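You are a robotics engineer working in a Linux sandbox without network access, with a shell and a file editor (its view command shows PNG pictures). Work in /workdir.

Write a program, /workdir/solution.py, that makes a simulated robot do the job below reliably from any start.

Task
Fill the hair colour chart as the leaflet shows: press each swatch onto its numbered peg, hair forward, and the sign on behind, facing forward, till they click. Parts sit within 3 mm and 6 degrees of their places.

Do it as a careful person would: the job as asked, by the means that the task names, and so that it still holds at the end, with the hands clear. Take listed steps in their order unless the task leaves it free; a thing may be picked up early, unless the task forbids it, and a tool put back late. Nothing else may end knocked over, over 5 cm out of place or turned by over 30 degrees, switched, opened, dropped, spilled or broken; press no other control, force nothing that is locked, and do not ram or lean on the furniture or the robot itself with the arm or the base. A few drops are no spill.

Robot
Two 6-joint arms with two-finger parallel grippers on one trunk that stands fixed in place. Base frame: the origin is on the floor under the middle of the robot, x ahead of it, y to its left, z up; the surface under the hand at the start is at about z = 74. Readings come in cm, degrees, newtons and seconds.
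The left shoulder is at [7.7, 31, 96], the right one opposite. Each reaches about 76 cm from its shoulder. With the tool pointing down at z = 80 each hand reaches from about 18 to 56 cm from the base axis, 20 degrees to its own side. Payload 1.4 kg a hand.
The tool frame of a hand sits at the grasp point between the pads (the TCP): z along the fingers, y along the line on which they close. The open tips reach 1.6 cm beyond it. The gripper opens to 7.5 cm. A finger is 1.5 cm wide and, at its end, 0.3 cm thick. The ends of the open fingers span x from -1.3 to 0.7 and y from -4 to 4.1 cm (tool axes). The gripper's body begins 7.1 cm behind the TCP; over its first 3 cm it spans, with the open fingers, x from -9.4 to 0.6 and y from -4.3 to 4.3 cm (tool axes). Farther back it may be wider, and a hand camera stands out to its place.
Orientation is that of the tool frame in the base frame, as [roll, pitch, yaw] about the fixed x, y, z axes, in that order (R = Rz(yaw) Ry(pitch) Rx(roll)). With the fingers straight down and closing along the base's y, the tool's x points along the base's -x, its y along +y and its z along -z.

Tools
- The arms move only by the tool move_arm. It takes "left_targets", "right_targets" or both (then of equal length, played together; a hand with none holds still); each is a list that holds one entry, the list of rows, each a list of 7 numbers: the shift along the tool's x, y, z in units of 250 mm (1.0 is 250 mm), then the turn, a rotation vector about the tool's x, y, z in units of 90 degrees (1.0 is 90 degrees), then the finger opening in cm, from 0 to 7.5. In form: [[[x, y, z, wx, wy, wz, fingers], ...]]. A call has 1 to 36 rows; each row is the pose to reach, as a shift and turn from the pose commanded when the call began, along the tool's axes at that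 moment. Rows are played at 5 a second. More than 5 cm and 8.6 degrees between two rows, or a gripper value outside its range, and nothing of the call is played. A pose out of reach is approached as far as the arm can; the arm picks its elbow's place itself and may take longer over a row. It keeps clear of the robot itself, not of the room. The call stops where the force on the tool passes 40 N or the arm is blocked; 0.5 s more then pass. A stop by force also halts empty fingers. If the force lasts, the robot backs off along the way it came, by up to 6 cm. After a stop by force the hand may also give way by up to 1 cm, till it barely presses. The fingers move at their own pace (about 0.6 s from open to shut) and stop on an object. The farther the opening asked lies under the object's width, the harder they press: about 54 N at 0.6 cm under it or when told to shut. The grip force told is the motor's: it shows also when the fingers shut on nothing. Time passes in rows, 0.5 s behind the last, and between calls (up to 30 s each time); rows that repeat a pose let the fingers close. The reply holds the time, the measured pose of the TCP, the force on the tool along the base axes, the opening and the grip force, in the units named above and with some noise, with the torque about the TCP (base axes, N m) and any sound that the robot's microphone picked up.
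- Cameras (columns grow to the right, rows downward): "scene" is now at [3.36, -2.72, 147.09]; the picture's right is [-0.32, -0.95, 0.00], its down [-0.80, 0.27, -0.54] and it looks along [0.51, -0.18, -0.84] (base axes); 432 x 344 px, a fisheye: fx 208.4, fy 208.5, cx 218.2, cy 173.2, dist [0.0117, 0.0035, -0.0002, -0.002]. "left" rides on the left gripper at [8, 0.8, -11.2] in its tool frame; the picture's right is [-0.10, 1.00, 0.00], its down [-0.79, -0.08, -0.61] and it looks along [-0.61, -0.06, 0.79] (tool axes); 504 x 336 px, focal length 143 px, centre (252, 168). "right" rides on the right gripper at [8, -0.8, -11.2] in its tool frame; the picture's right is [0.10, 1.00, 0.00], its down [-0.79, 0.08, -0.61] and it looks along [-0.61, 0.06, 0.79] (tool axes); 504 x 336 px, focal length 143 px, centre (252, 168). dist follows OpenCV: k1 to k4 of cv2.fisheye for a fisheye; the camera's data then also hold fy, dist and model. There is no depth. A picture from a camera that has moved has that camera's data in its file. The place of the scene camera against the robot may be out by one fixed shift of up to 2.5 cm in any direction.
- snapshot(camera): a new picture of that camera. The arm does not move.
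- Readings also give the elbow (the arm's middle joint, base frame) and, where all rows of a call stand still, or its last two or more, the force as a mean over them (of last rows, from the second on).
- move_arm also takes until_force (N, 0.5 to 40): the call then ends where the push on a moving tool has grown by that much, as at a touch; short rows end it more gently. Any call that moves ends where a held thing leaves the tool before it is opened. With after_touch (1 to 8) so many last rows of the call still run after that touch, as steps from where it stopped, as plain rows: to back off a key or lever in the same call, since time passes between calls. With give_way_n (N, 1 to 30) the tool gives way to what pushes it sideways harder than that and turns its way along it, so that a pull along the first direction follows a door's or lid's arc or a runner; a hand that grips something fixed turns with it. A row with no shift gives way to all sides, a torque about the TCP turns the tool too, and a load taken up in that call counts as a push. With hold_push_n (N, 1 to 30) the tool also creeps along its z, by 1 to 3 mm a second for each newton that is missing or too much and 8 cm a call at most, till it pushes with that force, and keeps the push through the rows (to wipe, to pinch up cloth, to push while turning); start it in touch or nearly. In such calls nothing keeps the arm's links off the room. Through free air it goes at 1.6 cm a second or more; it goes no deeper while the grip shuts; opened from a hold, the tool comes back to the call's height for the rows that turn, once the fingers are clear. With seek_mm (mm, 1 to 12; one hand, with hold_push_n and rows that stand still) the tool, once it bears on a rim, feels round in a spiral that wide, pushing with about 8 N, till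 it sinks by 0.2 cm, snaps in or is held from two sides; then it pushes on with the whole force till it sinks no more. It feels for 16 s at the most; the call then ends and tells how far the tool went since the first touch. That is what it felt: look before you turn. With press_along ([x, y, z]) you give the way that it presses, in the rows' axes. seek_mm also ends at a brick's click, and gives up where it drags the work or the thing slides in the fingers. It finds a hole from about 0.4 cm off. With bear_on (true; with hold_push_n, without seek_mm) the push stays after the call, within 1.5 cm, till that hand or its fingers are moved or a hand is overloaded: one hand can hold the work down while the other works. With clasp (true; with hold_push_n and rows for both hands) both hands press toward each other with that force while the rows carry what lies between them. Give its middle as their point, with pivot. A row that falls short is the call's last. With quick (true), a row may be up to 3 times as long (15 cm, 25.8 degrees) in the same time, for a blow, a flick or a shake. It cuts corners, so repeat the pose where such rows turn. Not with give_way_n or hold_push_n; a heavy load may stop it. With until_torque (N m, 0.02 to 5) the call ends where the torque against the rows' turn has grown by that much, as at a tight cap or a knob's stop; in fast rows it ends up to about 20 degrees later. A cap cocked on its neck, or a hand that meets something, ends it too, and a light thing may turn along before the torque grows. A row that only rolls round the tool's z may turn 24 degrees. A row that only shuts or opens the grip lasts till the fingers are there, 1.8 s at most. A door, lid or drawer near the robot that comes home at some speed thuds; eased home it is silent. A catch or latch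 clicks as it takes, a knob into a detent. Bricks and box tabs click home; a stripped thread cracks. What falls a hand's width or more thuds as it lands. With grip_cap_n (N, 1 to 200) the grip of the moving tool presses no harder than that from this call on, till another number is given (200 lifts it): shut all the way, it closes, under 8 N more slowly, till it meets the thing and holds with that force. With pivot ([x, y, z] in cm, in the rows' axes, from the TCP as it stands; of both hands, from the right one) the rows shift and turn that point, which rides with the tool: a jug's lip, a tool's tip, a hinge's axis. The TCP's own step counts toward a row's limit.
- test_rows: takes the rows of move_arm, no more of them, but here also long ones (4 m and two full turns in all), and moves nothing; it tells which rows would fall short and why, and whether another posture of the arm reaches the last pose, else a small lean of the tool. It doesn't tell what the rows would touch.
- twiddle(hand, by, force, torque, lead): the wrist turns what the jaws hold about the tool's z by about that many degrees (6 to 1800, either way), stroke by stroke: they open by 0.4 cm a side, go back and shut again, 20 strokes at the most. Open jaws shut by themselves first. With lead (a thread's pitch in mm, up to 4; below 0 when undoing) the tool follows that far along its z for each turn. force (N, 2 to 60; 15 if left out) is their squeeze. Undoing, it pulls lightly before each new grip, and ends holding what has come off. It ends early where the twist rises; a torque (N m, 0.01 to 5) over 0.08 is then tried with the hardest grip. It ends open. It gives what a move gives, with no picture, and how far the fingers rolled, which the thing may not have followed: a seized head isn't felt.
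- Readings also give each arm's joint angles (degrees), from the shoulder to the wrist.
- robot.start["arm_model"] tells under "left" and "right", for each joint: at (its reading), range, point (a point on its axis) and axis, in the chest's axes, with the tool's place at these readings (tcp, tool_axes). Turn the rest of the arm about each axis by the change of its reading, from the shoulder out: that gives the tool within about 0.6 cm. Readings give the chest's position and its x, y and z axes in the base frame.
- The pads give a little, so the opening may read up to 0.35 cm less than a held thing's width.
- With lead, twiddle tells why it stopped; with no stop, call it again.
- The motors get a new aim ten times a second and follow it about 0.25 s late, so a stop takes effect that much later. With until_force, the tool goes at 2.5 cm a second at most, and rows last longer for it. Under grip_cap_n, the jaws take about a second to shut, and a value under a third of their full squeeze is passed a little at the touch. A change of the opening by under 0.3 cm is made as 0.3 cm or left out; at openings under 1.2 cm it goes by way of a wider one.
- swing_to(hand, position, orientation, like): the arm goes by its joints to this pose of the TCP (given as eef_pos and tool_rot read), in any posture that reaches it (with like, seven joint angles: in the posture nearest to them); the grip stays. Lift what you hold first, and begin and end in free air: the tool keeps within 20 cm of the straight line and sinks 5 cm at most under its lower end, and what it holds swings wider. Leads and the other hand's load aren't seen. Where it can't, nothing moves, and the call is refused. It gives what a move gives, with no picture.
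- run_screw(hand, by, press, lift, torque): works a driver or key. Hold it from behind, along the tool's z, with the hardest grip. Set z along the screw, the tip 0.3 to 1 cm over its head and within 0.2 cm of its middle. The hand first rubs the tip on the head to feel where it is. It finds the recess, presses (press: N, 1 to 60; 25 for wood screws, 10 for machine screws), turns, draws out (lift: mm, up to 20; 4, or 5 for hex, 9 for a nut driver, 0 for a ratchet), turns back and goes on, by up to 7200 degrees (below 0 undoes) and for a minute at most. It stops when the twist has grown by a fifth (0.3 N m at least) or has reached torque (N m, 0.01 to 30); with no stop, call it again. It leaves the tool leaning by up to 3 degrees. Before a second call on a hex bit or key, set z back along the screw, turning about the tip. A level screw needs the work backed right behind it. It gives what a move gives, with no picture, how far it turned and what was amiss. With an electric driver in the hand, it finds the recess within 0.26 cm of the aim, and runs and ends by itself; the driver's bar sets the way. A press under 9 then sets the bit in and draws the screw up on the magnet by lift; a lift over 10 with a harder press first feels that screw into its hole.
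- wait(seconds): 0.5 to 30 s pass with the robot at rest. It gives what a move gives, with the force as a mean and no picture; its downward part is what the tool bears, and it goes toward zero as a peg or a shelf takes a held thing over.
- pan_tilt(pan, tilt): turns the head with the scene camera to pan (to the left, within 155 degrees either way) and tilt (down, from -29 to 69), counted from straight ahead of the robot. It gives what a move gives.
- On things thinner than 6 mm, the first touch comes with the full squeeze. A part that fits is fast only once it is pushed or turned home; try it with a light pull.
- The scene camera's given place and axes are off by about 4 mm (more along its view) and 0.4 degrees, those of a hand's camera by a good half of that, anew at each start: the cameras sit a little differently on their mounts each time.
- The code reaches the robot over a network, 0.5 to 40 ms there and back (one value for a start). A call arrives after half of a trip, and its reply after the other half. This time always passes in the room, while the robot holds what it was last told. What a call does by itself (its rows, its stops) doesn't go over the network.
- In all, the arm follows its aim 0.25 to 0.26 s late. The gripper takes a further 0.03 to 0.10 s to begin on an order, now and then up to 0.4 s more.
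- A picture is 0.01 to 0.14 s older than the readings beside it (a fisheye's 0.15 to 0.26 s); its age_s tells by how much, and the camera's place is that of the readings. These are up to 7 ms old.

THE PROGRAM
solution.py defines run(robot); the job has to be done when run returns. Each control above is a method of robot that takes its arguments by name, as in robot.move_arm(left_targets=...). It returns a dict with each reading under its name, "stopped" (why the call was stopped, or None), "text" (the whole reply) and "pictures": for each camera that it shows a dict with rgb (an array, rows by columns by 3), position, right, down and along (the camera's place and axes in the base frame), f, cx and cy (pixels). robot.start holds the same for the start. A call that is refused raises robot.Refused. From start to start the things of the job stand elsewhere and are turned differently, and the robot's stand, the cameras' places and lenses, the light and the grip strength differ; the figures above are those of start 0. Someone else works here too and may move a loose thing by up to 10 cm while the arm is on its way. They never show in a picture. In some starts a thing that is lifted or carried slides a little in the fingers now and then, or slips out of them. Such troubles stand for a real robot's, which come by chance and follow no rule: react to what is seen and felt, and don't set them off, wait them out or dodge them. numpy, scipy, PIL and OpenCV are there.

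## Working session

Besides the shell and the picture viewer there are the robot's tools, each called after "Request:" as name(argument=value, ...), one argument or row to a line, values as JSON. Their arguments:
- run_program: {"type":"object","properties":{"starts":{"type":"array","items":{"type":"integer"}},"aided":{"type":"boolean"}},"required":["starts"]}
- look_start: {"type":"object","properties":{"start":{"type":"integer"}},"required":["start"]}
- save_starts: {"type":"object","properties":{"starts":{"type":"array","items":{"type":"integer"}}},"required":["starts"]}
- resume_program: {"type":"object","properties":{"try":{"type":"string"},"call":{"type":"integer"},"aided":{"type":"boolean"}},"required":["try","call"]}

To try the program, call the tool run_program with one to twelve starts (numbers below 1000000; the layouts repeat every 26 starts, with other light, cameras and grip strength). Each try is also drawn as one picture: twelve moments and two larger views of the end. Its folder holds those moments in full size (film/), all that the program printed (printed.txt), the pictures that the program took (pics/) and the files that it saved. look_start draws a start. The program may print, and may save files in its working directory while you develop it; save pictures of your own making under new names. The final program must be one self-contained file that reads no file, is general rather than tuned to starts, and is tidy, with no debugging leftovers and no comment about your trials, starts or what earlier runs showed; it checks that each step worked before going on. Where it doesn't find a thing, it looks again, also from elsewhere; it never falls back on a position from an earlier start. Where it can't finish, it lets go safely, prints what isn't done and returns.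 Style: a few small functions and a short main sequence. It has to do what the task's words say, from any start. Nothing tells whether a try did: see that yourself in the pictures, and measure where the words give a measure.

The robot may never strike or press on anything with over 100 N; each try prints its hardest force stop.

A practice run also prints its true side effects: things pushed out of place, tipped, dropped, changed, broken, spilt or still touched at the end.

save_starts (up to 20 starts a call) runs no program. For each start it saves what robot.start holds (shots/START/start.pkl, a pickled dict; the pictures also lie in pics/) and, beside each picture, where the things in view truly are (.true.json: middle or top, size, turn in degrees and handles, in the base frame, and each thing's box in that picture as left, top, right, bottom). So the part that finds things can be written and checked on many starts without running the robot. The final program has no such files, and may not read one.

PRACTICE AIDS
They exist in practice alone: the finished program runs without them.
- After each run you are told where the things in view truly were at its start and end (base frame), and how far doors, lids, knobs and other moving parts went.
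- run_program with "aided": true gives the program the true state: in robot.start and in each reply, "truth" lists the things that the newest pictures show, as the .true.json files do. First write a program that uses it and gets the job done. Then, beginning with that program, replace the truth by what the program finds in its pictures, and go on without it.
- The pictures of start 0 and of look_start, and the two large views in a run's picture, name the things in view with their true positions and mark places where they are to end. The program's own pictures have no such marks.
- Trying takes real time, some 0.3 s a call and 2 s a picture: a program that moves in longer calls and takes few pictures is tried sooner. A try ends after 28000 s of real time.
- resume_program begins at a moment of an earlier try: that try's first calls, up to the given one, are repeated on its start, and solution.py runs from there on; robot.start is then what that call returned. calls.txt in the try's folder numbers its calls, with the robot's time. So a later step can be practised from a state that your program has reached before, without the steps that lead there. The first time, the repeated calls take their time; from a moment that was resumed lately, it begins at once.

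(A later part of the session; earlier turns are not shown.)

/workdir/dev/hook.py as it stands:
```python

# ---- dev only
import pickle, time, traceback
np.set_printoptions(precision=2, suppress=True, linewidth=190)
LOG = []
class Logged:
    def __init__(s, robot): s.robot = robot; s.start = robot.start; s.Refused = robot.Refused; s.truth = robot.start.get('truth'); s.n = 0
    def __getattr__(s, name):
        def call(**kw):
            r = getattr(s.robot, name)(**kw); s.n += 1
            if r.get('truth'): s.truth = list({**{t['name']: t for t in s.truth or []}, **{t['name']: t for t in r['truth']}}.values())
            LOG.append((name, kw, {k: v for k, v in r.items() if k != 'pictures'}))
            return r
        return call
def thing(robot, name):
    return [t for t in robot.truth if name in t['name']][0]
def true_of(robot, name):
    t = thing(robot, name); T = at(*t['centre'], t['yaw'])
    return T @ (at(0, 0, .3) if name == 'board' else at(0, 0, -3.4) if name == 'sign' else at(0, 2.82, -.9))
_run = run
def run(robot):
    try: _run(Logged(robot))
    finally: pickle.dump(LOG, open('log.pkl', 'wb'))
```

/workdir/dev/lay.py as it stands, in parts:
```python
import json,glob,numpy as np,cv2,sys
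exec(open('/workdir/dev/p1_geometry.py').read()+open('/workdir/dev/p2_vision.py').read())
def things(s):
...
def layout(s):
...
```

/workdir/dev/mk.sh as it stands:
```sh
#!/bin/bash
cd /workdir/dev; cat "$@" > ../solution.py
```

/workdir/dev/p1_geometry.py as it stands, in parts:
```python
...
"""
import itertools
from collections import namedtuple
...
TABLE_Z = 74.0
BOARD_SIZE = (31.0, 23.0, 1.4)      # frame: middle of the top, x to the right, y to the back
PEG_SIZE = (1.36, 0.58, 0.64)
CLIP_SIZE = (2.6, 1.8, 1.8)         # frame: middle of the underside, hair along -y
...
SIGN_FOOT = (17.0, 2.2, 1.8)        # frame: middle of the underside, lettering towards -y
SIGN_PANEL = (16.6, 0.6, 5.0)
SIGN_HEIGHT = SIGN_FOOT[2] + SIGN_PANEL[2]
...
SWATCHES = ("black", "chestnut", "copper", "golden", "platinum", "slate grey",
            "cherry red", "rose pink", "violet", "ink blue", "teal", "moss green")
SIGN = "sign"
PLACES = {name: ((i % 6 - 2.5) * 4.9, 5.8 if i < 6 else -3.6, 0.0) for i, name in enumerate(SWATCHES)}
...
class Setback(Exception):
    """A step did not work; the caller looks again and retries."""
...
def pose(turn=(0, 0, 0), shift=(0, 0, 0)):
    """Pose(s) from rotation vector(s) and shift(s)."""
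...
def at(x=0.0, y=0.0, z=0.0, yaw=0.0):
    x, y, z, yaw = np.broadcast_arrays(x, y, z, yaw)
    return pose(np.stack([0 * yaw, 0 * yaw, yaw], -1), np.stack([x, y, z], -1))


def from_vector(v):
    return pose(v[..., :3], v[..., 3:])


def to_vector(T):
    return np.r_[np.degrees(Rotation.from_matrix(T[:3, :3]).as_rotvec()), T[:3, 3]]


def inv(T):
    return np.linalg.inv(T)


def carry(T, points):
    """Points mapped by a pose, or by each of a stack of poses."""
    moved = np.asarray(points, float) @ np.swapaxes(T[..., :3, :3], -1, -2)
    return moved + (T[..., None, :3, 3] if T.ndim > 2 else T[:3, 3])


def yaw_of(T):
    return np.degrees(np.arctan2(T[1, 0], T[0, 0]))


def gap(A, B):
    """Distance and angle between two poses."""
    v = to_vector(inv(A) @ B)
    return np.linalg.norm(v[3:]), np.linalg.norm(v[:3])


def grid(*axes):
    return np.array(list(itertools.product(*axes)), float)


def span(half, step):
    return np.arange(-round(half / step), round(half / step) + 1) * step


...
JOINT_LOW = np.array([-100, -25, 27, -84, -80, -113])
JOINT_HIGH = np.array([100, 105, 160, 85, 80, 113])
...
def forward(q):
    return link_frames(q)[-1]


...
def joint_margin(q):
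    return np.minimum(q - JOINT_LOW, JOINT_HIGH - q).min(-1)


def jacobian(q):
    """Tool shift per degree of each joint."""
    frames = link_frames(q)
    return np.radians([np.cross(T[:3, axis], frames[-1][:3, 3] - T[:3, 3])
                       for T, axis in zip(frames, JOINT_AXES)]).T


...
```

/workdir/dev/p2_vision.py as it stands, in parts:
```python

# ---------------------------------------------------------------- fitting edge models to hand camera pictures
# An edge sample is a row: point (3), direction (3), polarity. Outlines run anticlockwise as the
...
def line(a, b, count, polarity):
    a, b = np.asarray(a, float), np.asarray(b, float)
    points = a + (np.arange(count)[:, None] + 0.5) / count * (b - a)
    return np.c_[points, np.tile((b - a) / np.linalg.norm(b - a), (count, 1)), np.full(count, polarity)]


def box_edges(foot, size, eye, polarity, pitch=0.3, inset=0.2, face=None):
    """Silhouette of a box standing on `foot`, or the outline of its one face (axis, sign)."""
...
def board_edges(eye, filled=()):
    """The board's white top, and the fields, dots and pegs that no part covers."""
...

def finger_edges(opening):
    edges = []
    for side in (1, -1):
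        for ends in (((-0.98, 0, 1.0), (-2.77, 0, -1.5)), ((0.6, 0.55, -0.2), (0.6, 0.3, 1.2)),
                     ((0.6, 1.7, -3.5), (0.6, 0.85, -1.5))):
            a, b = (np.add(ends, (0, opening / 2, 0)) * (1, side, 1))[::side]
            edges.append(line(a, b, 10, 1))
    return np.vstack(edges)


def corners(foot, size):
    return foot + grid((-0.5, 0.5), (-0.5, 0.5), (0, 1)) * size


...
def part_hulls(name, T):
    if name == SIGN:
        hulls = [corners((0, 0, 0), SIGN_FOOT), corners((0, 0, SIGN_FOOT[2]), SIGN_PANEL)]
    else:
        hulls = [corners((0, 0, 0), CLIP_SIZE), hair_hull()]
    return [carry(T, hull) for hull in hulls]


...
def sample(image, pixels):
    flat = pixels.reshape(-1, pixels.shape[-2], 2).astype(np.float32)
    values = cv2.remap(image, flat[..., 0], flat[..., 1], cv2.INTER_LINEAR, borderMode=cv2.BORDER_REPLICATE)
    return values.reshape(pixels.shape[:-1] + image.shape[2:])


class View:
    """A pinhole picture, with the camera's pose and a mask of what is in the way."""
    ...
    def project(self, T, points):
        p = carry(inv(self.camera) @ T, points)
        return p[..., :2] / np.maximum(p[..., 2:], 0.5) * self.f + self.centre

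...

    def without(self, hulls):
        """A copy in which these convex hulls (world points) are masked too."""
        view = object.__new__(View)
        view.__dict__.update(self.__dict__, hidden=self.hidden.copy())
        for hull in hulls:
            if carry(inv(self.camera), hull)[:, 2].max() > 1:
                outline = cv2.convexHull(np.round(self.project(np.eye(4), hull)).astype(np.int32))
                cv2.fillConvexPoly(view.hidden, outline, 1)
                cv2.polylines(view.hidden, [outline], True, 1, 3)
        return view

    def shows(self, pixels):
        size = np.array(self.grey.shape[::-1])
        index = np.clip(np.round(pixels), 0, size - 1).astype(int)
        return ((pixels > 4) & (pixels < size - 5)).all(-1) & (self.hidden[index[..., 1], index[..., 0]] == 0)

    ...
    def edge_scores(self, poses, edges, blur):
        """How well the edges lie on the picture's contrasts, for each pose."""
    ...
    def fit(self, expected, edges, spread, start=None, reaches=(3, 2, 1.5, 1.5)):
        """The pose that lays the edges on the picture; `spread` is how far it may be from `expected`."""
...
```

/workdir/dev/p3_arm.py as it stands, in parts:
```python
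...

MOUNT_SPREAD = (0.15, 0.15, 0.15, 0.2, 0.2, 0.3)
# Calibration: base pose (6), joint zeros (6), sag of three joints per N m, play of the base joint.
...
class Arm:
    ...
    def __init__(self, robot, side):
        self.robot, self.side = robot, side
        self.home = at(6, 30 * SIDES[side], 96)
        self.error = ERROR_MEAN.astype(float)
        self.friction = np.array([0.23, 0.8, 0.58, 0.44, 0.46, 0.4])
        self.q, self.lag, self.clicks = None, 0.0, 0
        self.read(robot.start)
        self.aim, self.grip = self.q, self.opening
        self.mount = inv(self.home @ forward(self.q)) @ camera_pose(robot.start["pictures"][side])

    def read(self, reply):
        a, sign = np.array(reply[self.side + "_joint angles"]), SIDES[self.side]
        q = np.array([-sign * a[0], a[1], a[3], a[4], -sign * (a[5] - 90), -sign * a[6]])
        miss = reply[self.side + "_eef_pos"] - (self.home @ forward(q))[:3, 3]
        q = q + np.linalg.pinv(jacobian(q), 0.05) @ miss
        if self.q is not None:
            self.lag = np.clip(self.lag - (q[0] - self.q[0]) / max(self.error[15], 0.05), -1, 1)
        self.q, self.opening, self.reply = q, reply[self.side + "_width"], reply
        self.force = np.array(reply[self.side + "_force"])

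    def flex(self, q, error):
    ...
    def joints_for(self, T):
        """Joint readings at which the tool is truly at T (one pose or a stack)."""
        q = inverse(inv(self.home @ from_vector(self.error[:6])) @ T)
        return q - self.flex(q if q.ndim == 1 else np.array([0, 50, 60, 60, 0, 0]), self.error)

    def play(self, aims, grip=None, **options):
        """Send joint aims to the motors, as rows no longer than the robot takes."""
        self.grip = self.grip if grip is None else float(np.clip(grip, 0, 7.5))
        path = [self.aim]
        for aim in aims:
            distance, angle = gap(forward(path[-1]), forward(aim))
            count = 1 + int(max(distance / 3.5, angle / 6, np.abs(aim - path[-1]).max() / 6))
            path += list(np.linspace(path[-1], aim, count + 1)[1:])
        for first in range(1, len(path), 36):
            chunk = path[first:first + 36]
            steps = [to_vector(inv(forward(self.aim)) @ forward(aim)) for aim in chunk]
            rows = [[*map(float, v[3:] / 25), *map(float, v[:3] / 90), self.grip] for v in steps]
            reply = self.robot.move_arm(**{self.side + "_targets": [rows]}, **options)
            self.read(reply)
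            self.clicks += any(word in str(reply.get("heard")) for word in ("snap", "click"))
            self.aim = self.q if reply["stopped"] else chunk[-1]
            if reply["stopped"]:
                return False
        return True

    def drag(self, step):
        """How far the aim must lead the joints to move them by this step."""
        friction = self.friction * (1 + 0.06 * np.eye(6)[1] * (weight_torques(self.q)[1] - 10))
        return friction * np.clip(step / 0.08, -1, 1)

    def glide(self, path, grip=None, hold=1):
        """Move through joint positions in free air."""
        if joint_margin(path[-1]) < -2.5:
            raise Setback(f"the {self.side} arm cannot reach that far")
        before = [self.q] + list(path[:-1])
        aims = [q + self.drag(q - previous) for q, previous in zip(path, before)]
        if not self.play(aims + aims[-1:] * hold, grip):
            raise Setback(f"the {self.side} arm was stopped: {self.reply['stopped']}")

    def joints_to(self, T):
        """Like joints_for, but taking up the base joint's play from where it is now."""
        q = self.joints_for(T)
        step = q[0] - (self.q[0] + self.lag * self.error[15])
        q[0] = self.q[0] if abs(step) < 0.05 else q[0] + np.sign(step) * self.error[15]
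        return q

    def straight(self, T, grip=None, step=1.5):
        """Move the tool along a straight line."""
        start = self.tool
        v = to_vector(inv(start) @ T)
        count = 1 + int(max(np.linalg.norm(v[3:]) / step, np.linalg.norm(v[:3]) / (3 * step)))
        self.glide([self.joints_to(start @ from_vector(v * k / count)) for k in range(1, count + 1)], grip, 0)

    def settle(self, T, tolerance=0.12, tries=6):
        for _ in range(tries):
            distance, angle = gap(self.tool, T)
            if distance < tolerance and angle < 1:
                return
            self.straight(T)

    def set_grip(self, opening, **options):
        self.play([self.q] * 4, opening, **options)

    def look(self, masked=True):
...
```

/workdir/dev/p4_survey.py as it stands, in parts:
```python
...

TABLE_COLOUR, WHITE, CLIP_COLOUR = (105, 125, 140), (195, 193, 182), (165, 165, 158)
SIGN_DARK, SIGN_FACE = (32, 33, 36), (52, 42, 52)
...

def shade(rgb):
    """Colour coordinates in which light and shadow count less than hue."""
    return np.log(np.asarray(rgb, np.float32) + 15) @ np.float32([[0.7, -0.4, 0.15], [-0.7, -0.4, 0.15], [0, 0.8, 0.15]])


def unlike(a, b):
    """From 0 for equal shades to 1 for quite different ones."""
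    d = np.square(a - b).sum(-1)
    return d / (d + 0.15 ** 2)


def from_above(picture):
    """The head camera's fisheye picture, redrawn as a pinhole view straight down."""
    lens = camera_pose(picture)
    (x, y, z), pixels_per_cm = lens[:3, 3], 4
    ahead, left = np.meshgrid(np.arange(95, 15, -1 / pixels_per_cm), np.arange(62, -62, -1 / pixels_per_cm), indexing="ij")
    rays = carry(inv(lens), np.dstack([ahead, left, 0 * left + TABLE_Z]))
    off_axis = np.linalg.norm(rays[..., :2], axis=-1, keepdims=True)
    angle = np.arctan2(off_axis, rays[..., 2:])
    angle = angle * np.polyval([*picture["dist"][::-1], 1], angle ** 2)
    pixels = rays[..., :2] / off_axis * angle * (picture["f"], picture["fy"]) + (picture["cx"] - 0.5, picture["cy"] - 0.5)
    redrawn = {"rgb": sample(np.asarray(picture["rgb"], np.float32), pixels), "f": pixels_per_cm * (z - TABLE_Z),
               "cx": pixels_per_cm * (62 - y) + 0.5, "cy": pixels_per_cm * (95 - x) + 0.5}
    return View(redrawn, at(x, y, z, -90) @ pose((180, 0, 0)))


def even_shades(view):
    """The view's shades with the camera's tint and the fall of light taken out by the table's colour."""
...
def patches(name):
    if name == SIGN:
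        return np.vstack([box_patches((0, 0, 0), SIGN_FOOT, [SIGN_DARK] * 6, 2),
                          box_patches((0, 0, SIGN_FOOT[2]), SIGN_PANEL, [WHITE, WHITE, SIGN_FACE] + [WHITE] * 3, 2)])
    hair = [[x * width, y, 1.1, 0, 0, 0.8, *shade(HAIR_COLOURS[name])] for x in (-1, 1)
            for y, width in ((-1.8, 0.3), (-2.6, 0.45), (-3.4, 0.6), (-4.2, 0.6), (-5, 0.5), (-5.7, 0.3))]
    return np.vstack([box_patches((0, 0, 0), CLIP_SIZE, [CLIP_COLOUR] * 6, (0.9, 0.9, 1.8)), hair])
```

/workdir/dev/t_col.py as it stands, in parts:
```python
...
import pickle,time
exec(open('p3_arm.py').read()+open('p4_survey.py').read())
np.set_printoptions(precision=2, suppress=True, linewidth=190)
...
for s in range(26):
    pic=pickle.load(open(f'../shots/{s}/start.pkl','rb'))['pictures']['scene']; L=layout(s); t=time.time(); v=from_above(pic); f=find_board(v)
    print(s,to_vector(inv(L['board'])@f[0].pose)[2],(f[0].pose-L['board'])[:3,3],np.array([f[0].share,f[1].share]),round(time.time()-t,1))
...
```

```bash
cd /workdir/dev; python3 - <<'E'
s=open('p4_survey.py').read()
a=s.index('TABLE_COLOUR, WHITE'); b=s.index('def shade')
s=s[:a]+'''TABLE_COLOUR, WHITE, CLIP_COLOUR = (105, 125, 140), (184, 189, 185), (150, 156, 155)
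SIGN_DARK, SIGN_FACE = (26, 29, 34), (58, 50, 57)
HAIR_COLOURS = dict(zip(SWATCHES, (
    (38, 42, 45), (64, 50, 44), (122, 69, 48), (130, 105, 54), (155, 155, 132), (90, 98, 104),
    (104, 38, 43), (152, 92, 115), (68, 50, 98), (42, 58, 113), (36, 100, 102), (58, 95, 48))))


'''+s[b:]+'''

def likeness(view, name, poses, backdrop):
    """How much better the part at each pose explains the picture than the backdrop does (at best 1)."""
    model, eye, scores = patches(name), view.camera[:3, 3], []
    layers = np.dstack([view.shades, unlike(view.shades, backdrop)]).astype(np.float32)
    for chunk in np.array_split(poses, 1 + len(poses) * len(model) // 200000):
        rays = carry(inv(chunk), [eye]) - model[:, :3]
        area = np.maximum((rays * model[:, 3:6]).sum(-1), 0) / np.linalg.norm(rays, axis=-1)
        pixels = view.project(chunk, model[:, :3])
        seen = sample(layers, pixels)
        gain = (seen[..., 3] - unlike(seen[..., :3], model[:, 6:])) * view.shows(pixels)
        scores.append((gain * area).sum(-1) / area.sum(-1))
    return np.concatenate(scores)


def backdrop_of(view, board):
    backdrop = np.full(view.rgb.shape, shade(TABLE_COLOUR))
    backdrop[view.covered([carry(board, corners((0, 0, 0), (*BOARD_SIZE[:2], 0)))]) > 0] = shade(WHITE)
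    return backdrop


def around(T, shift, turn, steps):
    """Poses on a grid round T, shifted and turned on the table."""
    moves = grid(span(shift, shift / steps), span(shift, shift / steps), span(turn, turn / steps))
    return at(*T[:3, 3] + np.zeros(3)) @ at(moves[:, 0], moves[:, 1], 0, moves[:, 2]) @ at(*-T[:3, 3]) @ T


def best_place(view, name, poses, backdrop, refinements):
    scores = likeness(view, name, poses, backdrop)
    for shift, turn in refinements:
        poses = around(poses[np.argmax(scores)], shift, turn, 3)
        scores = likeness(view, name, poses, backdrop)
    return poses[np.argmax(scores)], scores.max()
'''
open('p4_survey.py','w').write(s)
s=open('p2_vision.py').read()
a=s.index('    def without'); b=s.index('    def shows')
s=s[:a]+'''    def covered(self, hulls, rim=1):
        """Mask of what these convex hulls (world points) cover."""
        mask = np.zeros_like(self.hidden)
        for hull in hulls:
            if carry(inv(self.camera), hull)[:, 2].max() > 1:
                outline = cv2.convexHull(np.round(self.project(np.eye(4), hull)).astype(np.int32))
                cv2.fillConvexPoly(mask, outline, 1)
                cv2.polylines(mask, [outline], True, 1, rim)
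        return mask

    def without(self, hulls):
        """A copy in which these hulls are masked too."""
        view = copy.copy(self)
        view.hidden = self.hidden | self.covered(hulls, 3)
        return view

'''+s[b:]
open('p2_vision.py','w').write(s)
s=open('p1_geometry.py').read().replace('import itertools','import copy\nimport itertools'); open('p1_geometry.py','w').write(s)
E
cat > t_sw.py <<'E'
from lay import *
import pickle,time
exec(open('p3_arm.py').read()+open('p4_survey.py').read())
np.set_printoptions(precision=2, suppress=True, linewidth=190)
def find_board(v):
    c=grid(np.arange(30,66,1.),np.arange(-26,27,1.),np.arange(0,180,4.)); C=at(c[:,0],c[:,1],75.4,c[:,2])
    E=box_edges((0,0,0),(30.85,22.9,0),None,-1,4,1,(2,1)); B=C[np.argmax(v.edge_scores(C,E,3))]
    fits=[v.fit(B@at(yaw=a),board_edges(v.eye(B@at(yaw=a))),(.01,.01,3,1,1,1.5),reaches=(5,4,3,2,2)) for a in(0,180)]
    return sorted(fits,key=lambda f:-f.share)
R=[]
for s in range(26):
    pic=pickle.load(open(f'../shots/{s}/start.pkl','rb'))['pictures']['scene']; L=layout(s); v=from_above(pic); f=find_board(v)
    v.camera=L['board']@inv(f[0].pose)@v.camera; v.shades=even_shades(v); bd=backdrop_of(v,L['board']); row=[]
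    for n in SWATCHES+(SIGN,):
        T,sc=best_place(v,n,around(L[n],2,24,4),bd,[(.6,9)]); row.append(sc)
        oth=max(likeness(v,m,around(T,.6,9,2),bd).max() for m in SWATCHES if m!=n)
        R.append([s,(SWATCHES+(SIGN,)).index(n),sc,oth,*(T-L[n])[:2,3],to_vector(inv(L[n])@T)[2],*L[n][:2,3]])
R=np.array(R); ok=R[:,2]>.3
for k in range(13):
    r=R[(R[:,1]==k)&ok]; print((SWATCHES+(SIGN,))[k],len(r),np.percentile(r[:,2],[0,10,50]),np.percentile(r[:,2]-r[:,3],[0,10,50]),r[:,4:7].mean(0),r[:,4:7].std(0))
print(np.polyfit(R[ok,8],R[ok,5],1),np.polyfit(R[ok,7],R[ok,4],1)); print(R[~ok][:,:3].T)
E
python3 t_sw.py
```

```text
black 26 [0.32 0.4  0.46] [0.13 0.19 0.27] [-0.01 -0.18  4.62] [ 0.75  0.38 11.77]
chestnut 22 [0.3  0.41 0.47] [0.03 0.2  0.23] [ 0.05 -0.04 -3.14] [0.27 0.15 4.29]
copper 22 [0.36 0.39 0.56] [0.1  0.18 0.29] [ 0.03 -0.06  2.86] [0.22 0.17 3.99]
golden 26 [0.38 0.43 0.52] [0.16 0.2  0.26] [-0.11 -0.05 -5.42] [0.23 0.14 2.88]
platinum 16 [0.31 0.38 0.55] [0.16 0.21 0.32] [-0.06  0.01  4.88] [0.34 0.32 6.86]
slate grey 9 [0.32 0.32 0.33] [0.11 0.25 0.32] [  0.6   -0.4  -11.33] [ 0.25  0.15 17.02]
cherry red 14 [0.36 0.38 0.47] [0.15 0.18 0.22] [-0.21 -0.16  2.36] [0.19 0.14 2.58]
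rose pink 23 [0.44 0.49 0.59] [0.27 0.33 0.38] [-0.    0.    1.57] [0.23 0.16 4.75]
violet 25 [0.31 0.38 0.45] [0.28 0.29 0.32] [-0.08  0.01 -4.44] [0.29 0.18 4.81]
ink blue 18 [0.34 0.36 0.4 ] [0.26 0.29 0.32] [-0.13 -0.01 -7.  ] [0.23 0.14 3.  ]
teal 23 [0.34 0.4  0.46] [0.26 0.3  0.35] [-0.1  -0.19  1.43] [0.31 0.24 3.84]
moss green 24 [0.4  0.44 0.49] [0.2  0.25 0.32] [-0.   -0.05 -5.  ] [0.22 0.11 2.55]
sign 26 [0.33 0.42 0.56] [0.1  0.15 0.62] [ 0.05 -0.27  1.04] [0.52 0.58 5.58]
[-0.  -0.1] [ 0.   -0.03]
[[ 1.    1.    1.    3.    3.    4.    4.    5.    5.    5.    6.    6.    6.    6.    6.    7.    7.    7.    7.    8.    8.    8.    9.    9.   11.   12.   12.   13.   13.   13.   14.
  14.   14.   14.   14.   15.   15.   15.   16.   17.   17.   17.   18.   18.   18.   18.   19.   19.   20.   21.   21.   22.   22.   22.   23.   24.   24.   24.   24.   24.   25.   25.
  25.   25.  ]
 [ 2.    4.    6.    5.    9.    4.    6.    1.    5.    9.    1.    4.    5.    6.    9.    1.    5.    9.   11.    2.    4.    6.    4.    6.    5.    6.   10.    5.    9.   11.    1.
   4.    5.    6.    9.    6.    7.   10.    5.    5.    6.   10.    4.    5.    6.    8.    5.    9.    5.    5.    9.    4.    5.    7.    5.    2.    4.    5.    6.    7.    2.    4.
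   5.    6.  ]
 [-0.02 -0.02 -0.03  0.24  0.23  0.06 -0.02  0.1   0.29 -0.02  0.15 -0.02  0.08 -0.02 -0.01  0.08  0.29  0.18  0.06  0.11  0.21 -0.03 -0.02 -0.04  0.2  -0.04  0.19  0.04  0.08  0.24  0.26
  -0.01  0.09 -0.03  0.09 -0.03  0.22  0.02  0.27  0.26  0.27  0.1   0.1   0.23 -0.02  0.29  0.28  0.21  0.29  0.29  0.25 -0.03  0.28  0.09  0.24  0.1  -0.02  0.27 -0.02  0.1   0.24 -0.02
   0.29  0.  ]]
```

```bash
cd /workdir/dev
python3 - <<'E'
s=open('p1_geometry.py').read()
s=s.replace('''def gap(A, B):''','''def levelled(T, z):
    return at(T[0, 3], T[1, 3], z, yaw_of(T))


def around(T, shift, turn, steps):
    """Poses on a grid round T, shifted and turned on the table."""
    moves = grid(span(shift, shift / steps), span(shift, shift / steps), span(turn, turn / steps))
    return at(*(T[:3, 3] + moves * (1, 1, 0)).T, moves[:, 2]) @ at(*-T[:3, 3]) @ T


def gap(A, B):''')
s=s.replace('''PEG_SIZE = (1.36, 0.58, 0.64)''','''BOARD_Z = TABLE_Z + BOARD_SIZE[2]
PEG_SIZE = (1.36, 0.58, 0.64)
PEG_TOP = 0.8                       # a part that misses its peg rests at this height''')
open('p1_geometry.py','w').write(s)

s=open('p4_survey.py').read()
a=s.index('def around'); b=s.index('def best_place'); s=s[:a]+s[b:]
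a=s.index('def likeness')
s=s[:a]+'''class Colours:
    """A view's colours, set against the bare table and board."""

    def __init__(self, view, board):
        self.view, shades = view, even_shades(view)
        on_board = view.covered([carry(board, corners((0, 0, 0), (*BOARD_SIZE[:2], 0)))])[..., None] > 0
        self.oddness = unlike(shades, np.where(on_board, shade(WHITE), shade(TABLE_COLOUR)))
        self.layers = np.dstack([shades, self.oddness])

    def likeness(self, name, poses):
        """How much better the part at each pose explains the picture than its absence does (at best 1)."""
        model, scores = patches(name), []
        for chunk in np.array_split(poses, 1 + len(poses) * len(model) // 200000):
            rays = carry(inv(chunk), [self.view.camera[:3, 3]]) - model[:, :3]
            area = np.maximum((rays * model[:, 3:6]).sum(-1), 0) / np.linalg.norm(rays, axis=-1)
            pixels = self.view.project(chunk, model[:, :3])
            seen = sample(self.layers, pixels)
            gain = (seen[..., 3] - unlike(seen[..., :3], model[:, 6:])) * self.view.shows(pixels)
            scores.append((gain * area).sum(-1) / area.sum(-1))
        return np.concatenate(scores)

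    def refine(self, name, T, searches):
        """The likeliest pose near T and its likeness; each search is a shift, a turn and a number of steps."""
        for search in searches:
            poses = around(T, *search)
            scores = self.likeness(name, poses)
            T = poses[np.argmax(scores)]
        return T, scores.max()
'''
a=s.index('    (x, y, z), pixels_per_cm'); b=s.index('    rays = carry(inv(lens)')
s=s[:a]+'''    x, y, z = lens[:3, 3]
    ahead, left = np.moveaxis(MAP_POINTS, -1, 0)
'''+s[b:]
a=s.index('    redrawn = '); b=s.index('    return View(redrawn')
s=s[:a]+'''    column, row = map_cells(np.array([x, y])) + 0.5
    redrawn = {"rgb": sample(np.asarray(picture["rgb"], np.float32), pixels), "f": (z - TABLE_Z) / CELL, "cx": column, "cy": row}
'''+s[b:]
s=s.replace('''def shade(rgb):''','''CELL = 0.25
MAP_POINTS = np.dstack(np.meshgrid(np.arange(95, 15, -CELL), np.arange(62, -62, -CELL), indexing="ij"))


def map_cells(points):
    """Column and row of points on the map of the table."""
    return (MAP_POINTS[0, 0] - points[..., :2])[..., ::-1] / CELL


def shade(rgb):''').replace('))))\n\n\nCELL','))))\nCELL')
open('p4_survey.py','w').write(s)

s=open('p2_vision.py').read()
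s=s.replace('''def finger_edges(''','''def part_edges(name, eye, held=False):
    """A part's clear edges; between the fingers a clip's white top lies in deep shadow."""
    if name != SIGN:
        return box_edges((0, 0, 0), CLIP_SIZE, eye, 1 if held else -1, 0.25, 0.2, (2, 1))
    panel = (0, 0, SIGN_FOOT[2]), SIGN_PANEL, eye
    foot = box_edges((0, 0, 0), SIGN_FOOT, eye, 1, 0.4)
    sight = foot[:, :3] - eye
    crossing = eye + sight * (-eye[1] / sight[:, 1:2])
    behind_panel = (foot[:, 1] * eye[1] < 0) & (np.abs(crossing[:, 0]) < SIGN_PANEL[0] / 2) & (crossing[:, 2] < SIGN_HEIGHT + 0.5)
    top = box_edges(*panel, -1, 0.5, 0.2, (2, 1))
    return np.vstack([foot[~behind_panel], top] + ([box_edges(*panel, 1, 0.5, 0.3, (1, -1))] if eye[1] < -3 else []))


def finger_edges(''')
open('p2_vision.py','w').write(s)

s=open('p3_arm.py').read()
s=s.replace('''MOUNT_SPREAD =''','''STIFFNESS = np.array([1.4, 1.4, 1.4, 0.175, 0.175, 0.175])     # N m per degree
FRICTION = np.array([0.23, 0.8, 0.58, 0.44, 0.46, 0.4])         # degrees by which a joint trails its aim
MOUNT_SPREAD =''')
s=s.replace('''        self.friction = np.array([0.23, 0.8, 0.58, 0.44, 0.46, 0.4])
        self.q, self.lag, self.clicks = None, 0.0, 0
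''','''        self.q, self.lag, self.clicks = None, 0.0, 0
        self.load, self.held, self.parked = None, None, False      # the part held, and its pose in the tool frame
''').replace('self.friction *','FRICTION *')
s=s.replace('''        self.force = np.array(reply[self.side + "_force"])
''','''        self.clicks += sum(str(reply.get("heard")).count(sound) for sound in ("snap", "click"))
''').replace('''            self.clicks += any(word in str(reply.get("heard")) for word in ("snap", "click"))
''','')
a=s.index('    def play'); b=s.index('    def drag')
s=s[:a]+'''    def play(self, aims, grip=None):
        """Send joint aims to the motors, as rows no longer than the robot takes."""
        self.grip, self.parked = self.grip if grip is None else float(np.clip(grip, 0, 7.5)), False
        path = [self.aim]
        for aim in np.clip(aims, JOINT_LOW - 1, JOINT_HIGH + 1):
            distance, angle = gap(forward(path[-1]), forward(aim))
            count = 1 + int(max(distance / 3.5, angle / 6, np.abs(aim - path[-1]).max() / 6))
            path += list(np.linspace(path[-1], aim, count + 1)[1:])
        for first in range(1, len(path), 36):
            chunk = path[first:first + 36]
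            steps = [to_vector(inv(forward(self.aim)) @ forward(aim)) for aim in chunk]
            rows = [[*map(float, v[3:] / 25), *map(float, v[:3] / 90), self.grip] for v in steps]
            self.read(self.robot.move_arm(**{self.side + "_targets": [rows]}))
            self.aim = self.q if self.reply["stopped"] else chunk[-1]
            if self.reply["stopped"]:
                raise Setback(f"the {self.side} arm was stopped: {self.reply['stopped']}")

'''+s[b:]
a=s.index('    def glide'); b=s.index('    def joints_to')
s=s[:a]+'''    def glide(self, path, grip=None, hold=1, force=(0, 0, 0)):
        """Move through joint positions, bearing with this force (N) on whatever is in touch."""
        if joint_margin(path[-1]) < -2.5:
            raise Setback(f"the {self.side} arm cannot reach that far")
        lead = np.degrees(jacobian(path[-1]).T @ force) / 100 / STIFFNESS
        aims = [q + lead + self.drag(q - previous) for q, previous in zip(path, [self.q, *path])]
        self.play(aims + aims[-1:] * hold, grip)

'''+s[b:]
a=s.index('    def straight'); b=s.index('    def settle')
s=s[:a]+'''    def within_reach(self, T):
        """T, drawn towards the arm's base as far as the elbow needs."""
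        inward = (self.home - T)[:2, 3] / np.linalg.norm((self.home - T)[:2, 3])
        poses = at(*np.outer(inward, np.arange(0, 12, 0.2))) @ T
        return poses[np.argmax(self.joints_for(poses)[:, 2] > JOINT_LOW[2])]

    def straight(self, T, grip=None, step=1.5):
        """Move the tool along a straight line."""
        start = self.tool
        v = to_vector(inv(start) @ T)
        count = 1 + int(max(np.linalg.norm(v[3:]) / step, np.linalg.norm(v[:3]) / (3 * step)))
        self.glide([self.joints_to(start @ from_vector(v * k / count)) for k in range(1, count + 1)], grip, 0)

    def rise(self, height):
        self.straight(self.within_reach(at(z=height) @ self.tool))

'''+s[b:]
s=s.replace('''    def set_grip(self, opening, **options):
        self.play([self.q] * 4, opening, **options)
''','''    def set_grip(self, opening):
        self.play([self.q] * 4, opening)

    def rest(self):
        """Tell the robot the present pose outright, so that rows count from a known aim."""
        T = self.home @ forward(self.q)
        angles = Rotation.from_matrix(T[:3, :3]).as_euler("xyz", degrees=True)
        self.aim, self.parked = self.q, True
        self.read(self.robot.swing_to(hand=self.side, position=T[:3, 3].tolist(), orientation=angles.tolist()))
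''')
open('p3_arm.py','w').write(s)
E
cat > p5_table.py <<'E'


# ---------------------------------------------------------------- what lies where

HEAD_VIEWS = ((0, 55), (14, 50), (-14, 50))


def disk(diameter):
    return cv2.getStructuringElement(cv2.MORPH_ELLIPSE, (round(diameter / CELL) | 1,) * 2)


def clearance(heights, points):
    """How far the lowest of each set of points lies above a height map."""
    column, row = np.moveaxis(np.clip(np.round(map_cells(points)), 0, np.subtract(heights.shape[::-1], 1)).astype(int), -1, 0)
    return (points[..., 2] - heights[row, column]).min(-1)


class Table:
    """The poses of the board and the loose parts, and the room that other things take."""

    def __init__(self):
        self.board, self.parts, self.filled = None, {}, []
        self.pulled, self.head_drop = np.zeros(2), None
        self.foreign = np.zeros(MAP_POINTS.shape[:2], bool)

    def place(self, name):
        return self.board @ at(*PLACES[name])

    def hulls(self, but=None):
        poses = {**self.parts, **{name: self.place(name) for name in self.filled}}
        return [hull for name, T in poses.items() if name != but for hull in part_hulls(name, T)]

    def heights(self, but=None, board=True):
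        """A height map; foreign things at the back (the leaflet) count as rising steeply."""
        depth = cv2.distanceTransform(np.uint8(self.foreign & (MAP_POINTS[..., 0] > 60)), cv2.DIST_L2, 3) * CELL
        heights, hulls = np.float32(TABLE_Z + np.minimum(3 * depth, 27)), self.hulls(but)
        if board and self.board is not None:
            hulls.append(carry(self.board, corners((0, 0, -BOARD_SIZE[2]), BOARD_SIZE)))
        for hull in sorted(hulls, key=lambda hull: hull[:, 2].max()):
            cv2.fillConvexPoly(heights, cv2.convexHull(np.round(map_cells(hull)).astype(np.int32)), float(hull[:, 2].max()))
        return heights

    def survey(self, picture, wanted):
        """Update the board's and the wanted parts' poses from a picture of the head camera."""
        view = from_above(picture)
        self.find_board(view)
        colours = Colours(view, self.board)
        known, self.parts = self.parts, {}
        view.hidden = view.covered(self.hulls(), 5)
        if SIGN in wanted:
            self.find_sign(colours)
            view.hidden = view.covered(self.hulls(), 5)
        own = view.covered(self.hulls() + [carry(self.board, corners((0, 0, -BOARD_SIZE[2]), BOARD_SIZE))], 7)
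        odd = cv2.morphologyEx(np.uint8(colours.oddness > 0.25), cv2.MORPH_CLOSE, disk(0.7)) & ~own
        foreign = cv2.morphologyEx(odd, cv2.MORPH_OPEN, disk(5.5))
        view.hidden, self.foreign = view.hidden | cv2.dilate(foreign, disk(0.7)), foreign > 0
        self.find_swatches(colours, [name for name in wanted if name != SIGN])
        for name, T in self.parts.items():
            if name in known and np.less(gap(known[name], T), (1.0, 15)).all():
                self.parts[name] = known[name]

    def find_board(self, view):
        """The first time, the board's size also tells how high the camera truly is."""
        first = self.head_drop is None
        view.camera = at(z=0 if first else -self.head_drop) @ view.camera
        x, y, yaw = grid(np.arange(26, 70), np.arange(-30, 31), np.arange(0, 180, 4)).T
        poses, outline = at(x, y, BOARD_Z, yaw), box_edges((0, 0, 0), (*BOARD_SIZE[:2], 0), None, -1, 4, 1, (2, 1))
        ways = poses[np.argmax(view.edge_scores(poses, outline, 3))] @ at(yaw=np.array([0, 180]))
        if self.filled:
            ways = [min(ways, key=lambda T: gap(T, self.board)[1])]
        fits = [view.fit(T, board_edges(view.eye(T), self.filled), (0.01, 0.01, 3, 1, 1, 1.5 if first else 0.01),
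                         reaches=(5, 4, 3, 2, 2)) for T in ways]
        fit = max(fits, key=lambda fit: fit.share)
        if fit.share < 0.5:
            raise Setback("the board is not in sight")
        if first:
            self.head_drop = fit.pose[2, 3] - BOARD_Z
            view.camera = at(z=-self.head_drop) @ view.camera
        self.board = levelled(fit.pose, BOARD_Z)

    def odd_spots(self, colours, pitch):
        """Points of the table or board where the picture shows something else."""
        view, step = colours.view, round(pitch / CELL)
        points = np.dstack([MAP_POINTS, np.full(MAP_POINTS.shape[:2], TABLE_Z + 1)])[::step, ::step]
        pixels = view.project(np.eye(4), points)
        points = points[(sample(colours.oddness, pixels) > 0.2) & view.shows(pixels) & (points[..., 0] > 20)]
        on_board = (np.abs(carry(inv(self.board), points)[:, :2]) < np.divide(BOARD_SIZE[:2], 2)).all(1)
        return np.c_[points[:, :2], np.where(on_board, BOARD_Z, TABLE_Z)]

    def find_sign(self, colours):
        spots = self.odd_spots(colours, 1.5)
        poses = at(*spots.T[..., None], np.arange(0, 360, 15)).reshape(-1, 4, 4)
        best = poses[np.argmax(colours.likeness(SIGN, poses))]
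        T, score = colours.refine(SIGN, best, ((1.5, 12, 3), (0.5, 4, 3)))
        if score > 0.25:
            self.parts[SIGN] = T

    def find_swatches(self, colours, names):
        """Give each name its likeliest spot, the surest first; the board's print can deceive."""
        middles = at(*self.odd_spots(colours, 0.75).T[..., None], np.arange(0, 360, 15)).reshape(-1, 4, 4)
        poses = middles @ at(y=3)
        scores = np.array([colours.likeness(name, poses) - 0.15 * (poses[:, 2, 3] > TABLE_Z) for name in names])
        while scores.size and scores.max() > 0.08:
            index, best = np.unravel_index(np.argmax(scores), scores.shape)
            T = self.parts[names[index]] = colours.refine(names[index], poses[best], ((0.6, 12, 3),))[0]
            taken = carry(T, [(0, y, 0) for y in (0, -2, -4, -5.5)])[:, None, :2]
            scores[index] = -1
            for ends in (middles, poses):
                scores[:, np.linalg.norm(ends[:, :2, 3] - taken, axis=-1).min(0) < 1.7] = -1
E
cat > t_sv.py <<'E'
from lay import *
import pickle,time
exec(''.join(open(f).read() for f in('p3_arm.py','p4_survey.py','p5_table.py')))
np.set_printoptions(precision=2, suppress=True, linewidth=190); ims=[]
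for s in map(int,sys.argv[1:]):
    pic=pickle.load(open(f'../shots/{s}/start.pkl','rb'))['pictures']['scene']; L=layout(s); t=time.time(); tb=Table(); tb.survey(pic,list(PLACES))
    W=L['board']@inv(tb.board); bad=[(n,np.round(gap(W@tb.parts[n],L[n])).tolist()) if n in tb.parts else n for n in PLACES if n not in tb.parts or not np.less(gap(W@tb.parts[n],L[n]),(1,15)).all()]
    print(s,round(time.time()-t,1),bad)
    im=from_above(pic).rgb.astype(np.uint8); h=tb.heights(); im[cv2.Canny(np.uint8(h>74.5)*255,50,100)>0]=(255,255,0); im[tb.foreign]//=2; ims.append(im[...,::-1])
cv2.imwrite('/tmp/a.png',np.vstack([np.hstack(ims[i:i+3]) for i in range(0,9,3)]))
E
python3 t_sv.py 0 2 3 10 16 19 21 7 8 1 4 5 6 9 11 12 13 14 15 17 18 20 22 23 24 25
```

```text
0 2.5 [('slate grey', [1.0, 20.0])]
2 2.4 [('slate grey', [1.0, 20.0])]
3 2.4 []
10 2.5 [('slate grey', [0.0, 20.0])]
16 2.3 []
19 2.4 [('slate grey', [1.0, 15.0])]
21 2.7 []
7 3.4 [('black', [50.0, 104.0]), ('chestnut', [61.0, 15.0]), 'ink blue', 'moss green', ('sign', [7.0, 103.0])]
8 2.7 [('black', [24.0, 35.0]), 'platinum', ('slate grey', [1.0, 17.0]), 'cherry red']
1 2.7 [('black', [18.0, 72.0]), 'copper', ('platinum', [15.0, 101.0]), ('slate grey', [1.0, 23.0]), 'cherry red', ('sign', [57.0, 131.0])]
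4 2.7 [('black', [28.0, 177.0]), 'platinum', 'cherry red']
5 3.4 [('chestnut', [10.0, 170.0]), ('slate grey', [1.0, 1.0]), 'ink blue', ('sign', [1.0, 92.0])]
6 3.2 [('black', [22.0, 56.0]), 'chestnut', 'copper', 'platinum', ('slate grey', [55.0, 66.0]), 'cherry red', 'ink blue', ('sign', [52.0, 89.0])]
9 2.8 [('black', [30.0, 171.0]), ('copper', [1.0, 11.0]), ('platinum', [21.0, 57.0]), ('slate grey', [1.0, 21.0]), 'cherry red', ('sign', [56.0, 105.0])]
11 2.5 [('slate grey', [1.0, 21.0])]
12 2.8 [('black', [12.0, 8.0]), 'platinum', ('slate grey', [1.0, 17.0]), 'cherry red', ('sign', [67.0, 118.0])]
13 3.2 [('slate grey', [25.0, 93.0]), 'ink blue', ('moss green', [1.0, 4.0]), ('sign', [19.0, 122.0])]
14 3.3 [('chestnut', [24.0, 151.0]), 'platinum', ('slate grey', [42.0, 88.0]), 'cherry red', 'ink blue', ('sign', [47.0, 108.0])]
15 2.1 [('black', [1.0, 26.0]), 'copper', 'platinum', 'cherry red', 'rose pink', 'teal', ('sign', [67.0, 72.0])]
17 2.3 [('black', [20.0, 150.0]), 'cherry red', 'teal', ('sign', [71.0, 40.0])]
18 2.3 [('black', [1.0, 94.0]), 'copper', 'platinum', 'cherry red', ('sign', [45.0, 103.0])]
20 2.5 [('slate grey', [1.0, 15.0])]
22 2.3 [('black', [15.0, 99.0]), 'platinum', ('slate grey', [1.0, 26.0]), 'cherry red', 'rose pink']
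23 2.4 []
24 2.3 [('black', [6.0, 13.0]), 'copper', ('platinum', [14.0, 152.0]), 'cherry red', 'rose pink', ('sign', [57.0, 111.0])]
25 2.3 ['copper', 'platinum', ('slate grey', [1.0, 26.0]), 'cherry red', ('rose pink', [1.0, 3.0])]
```

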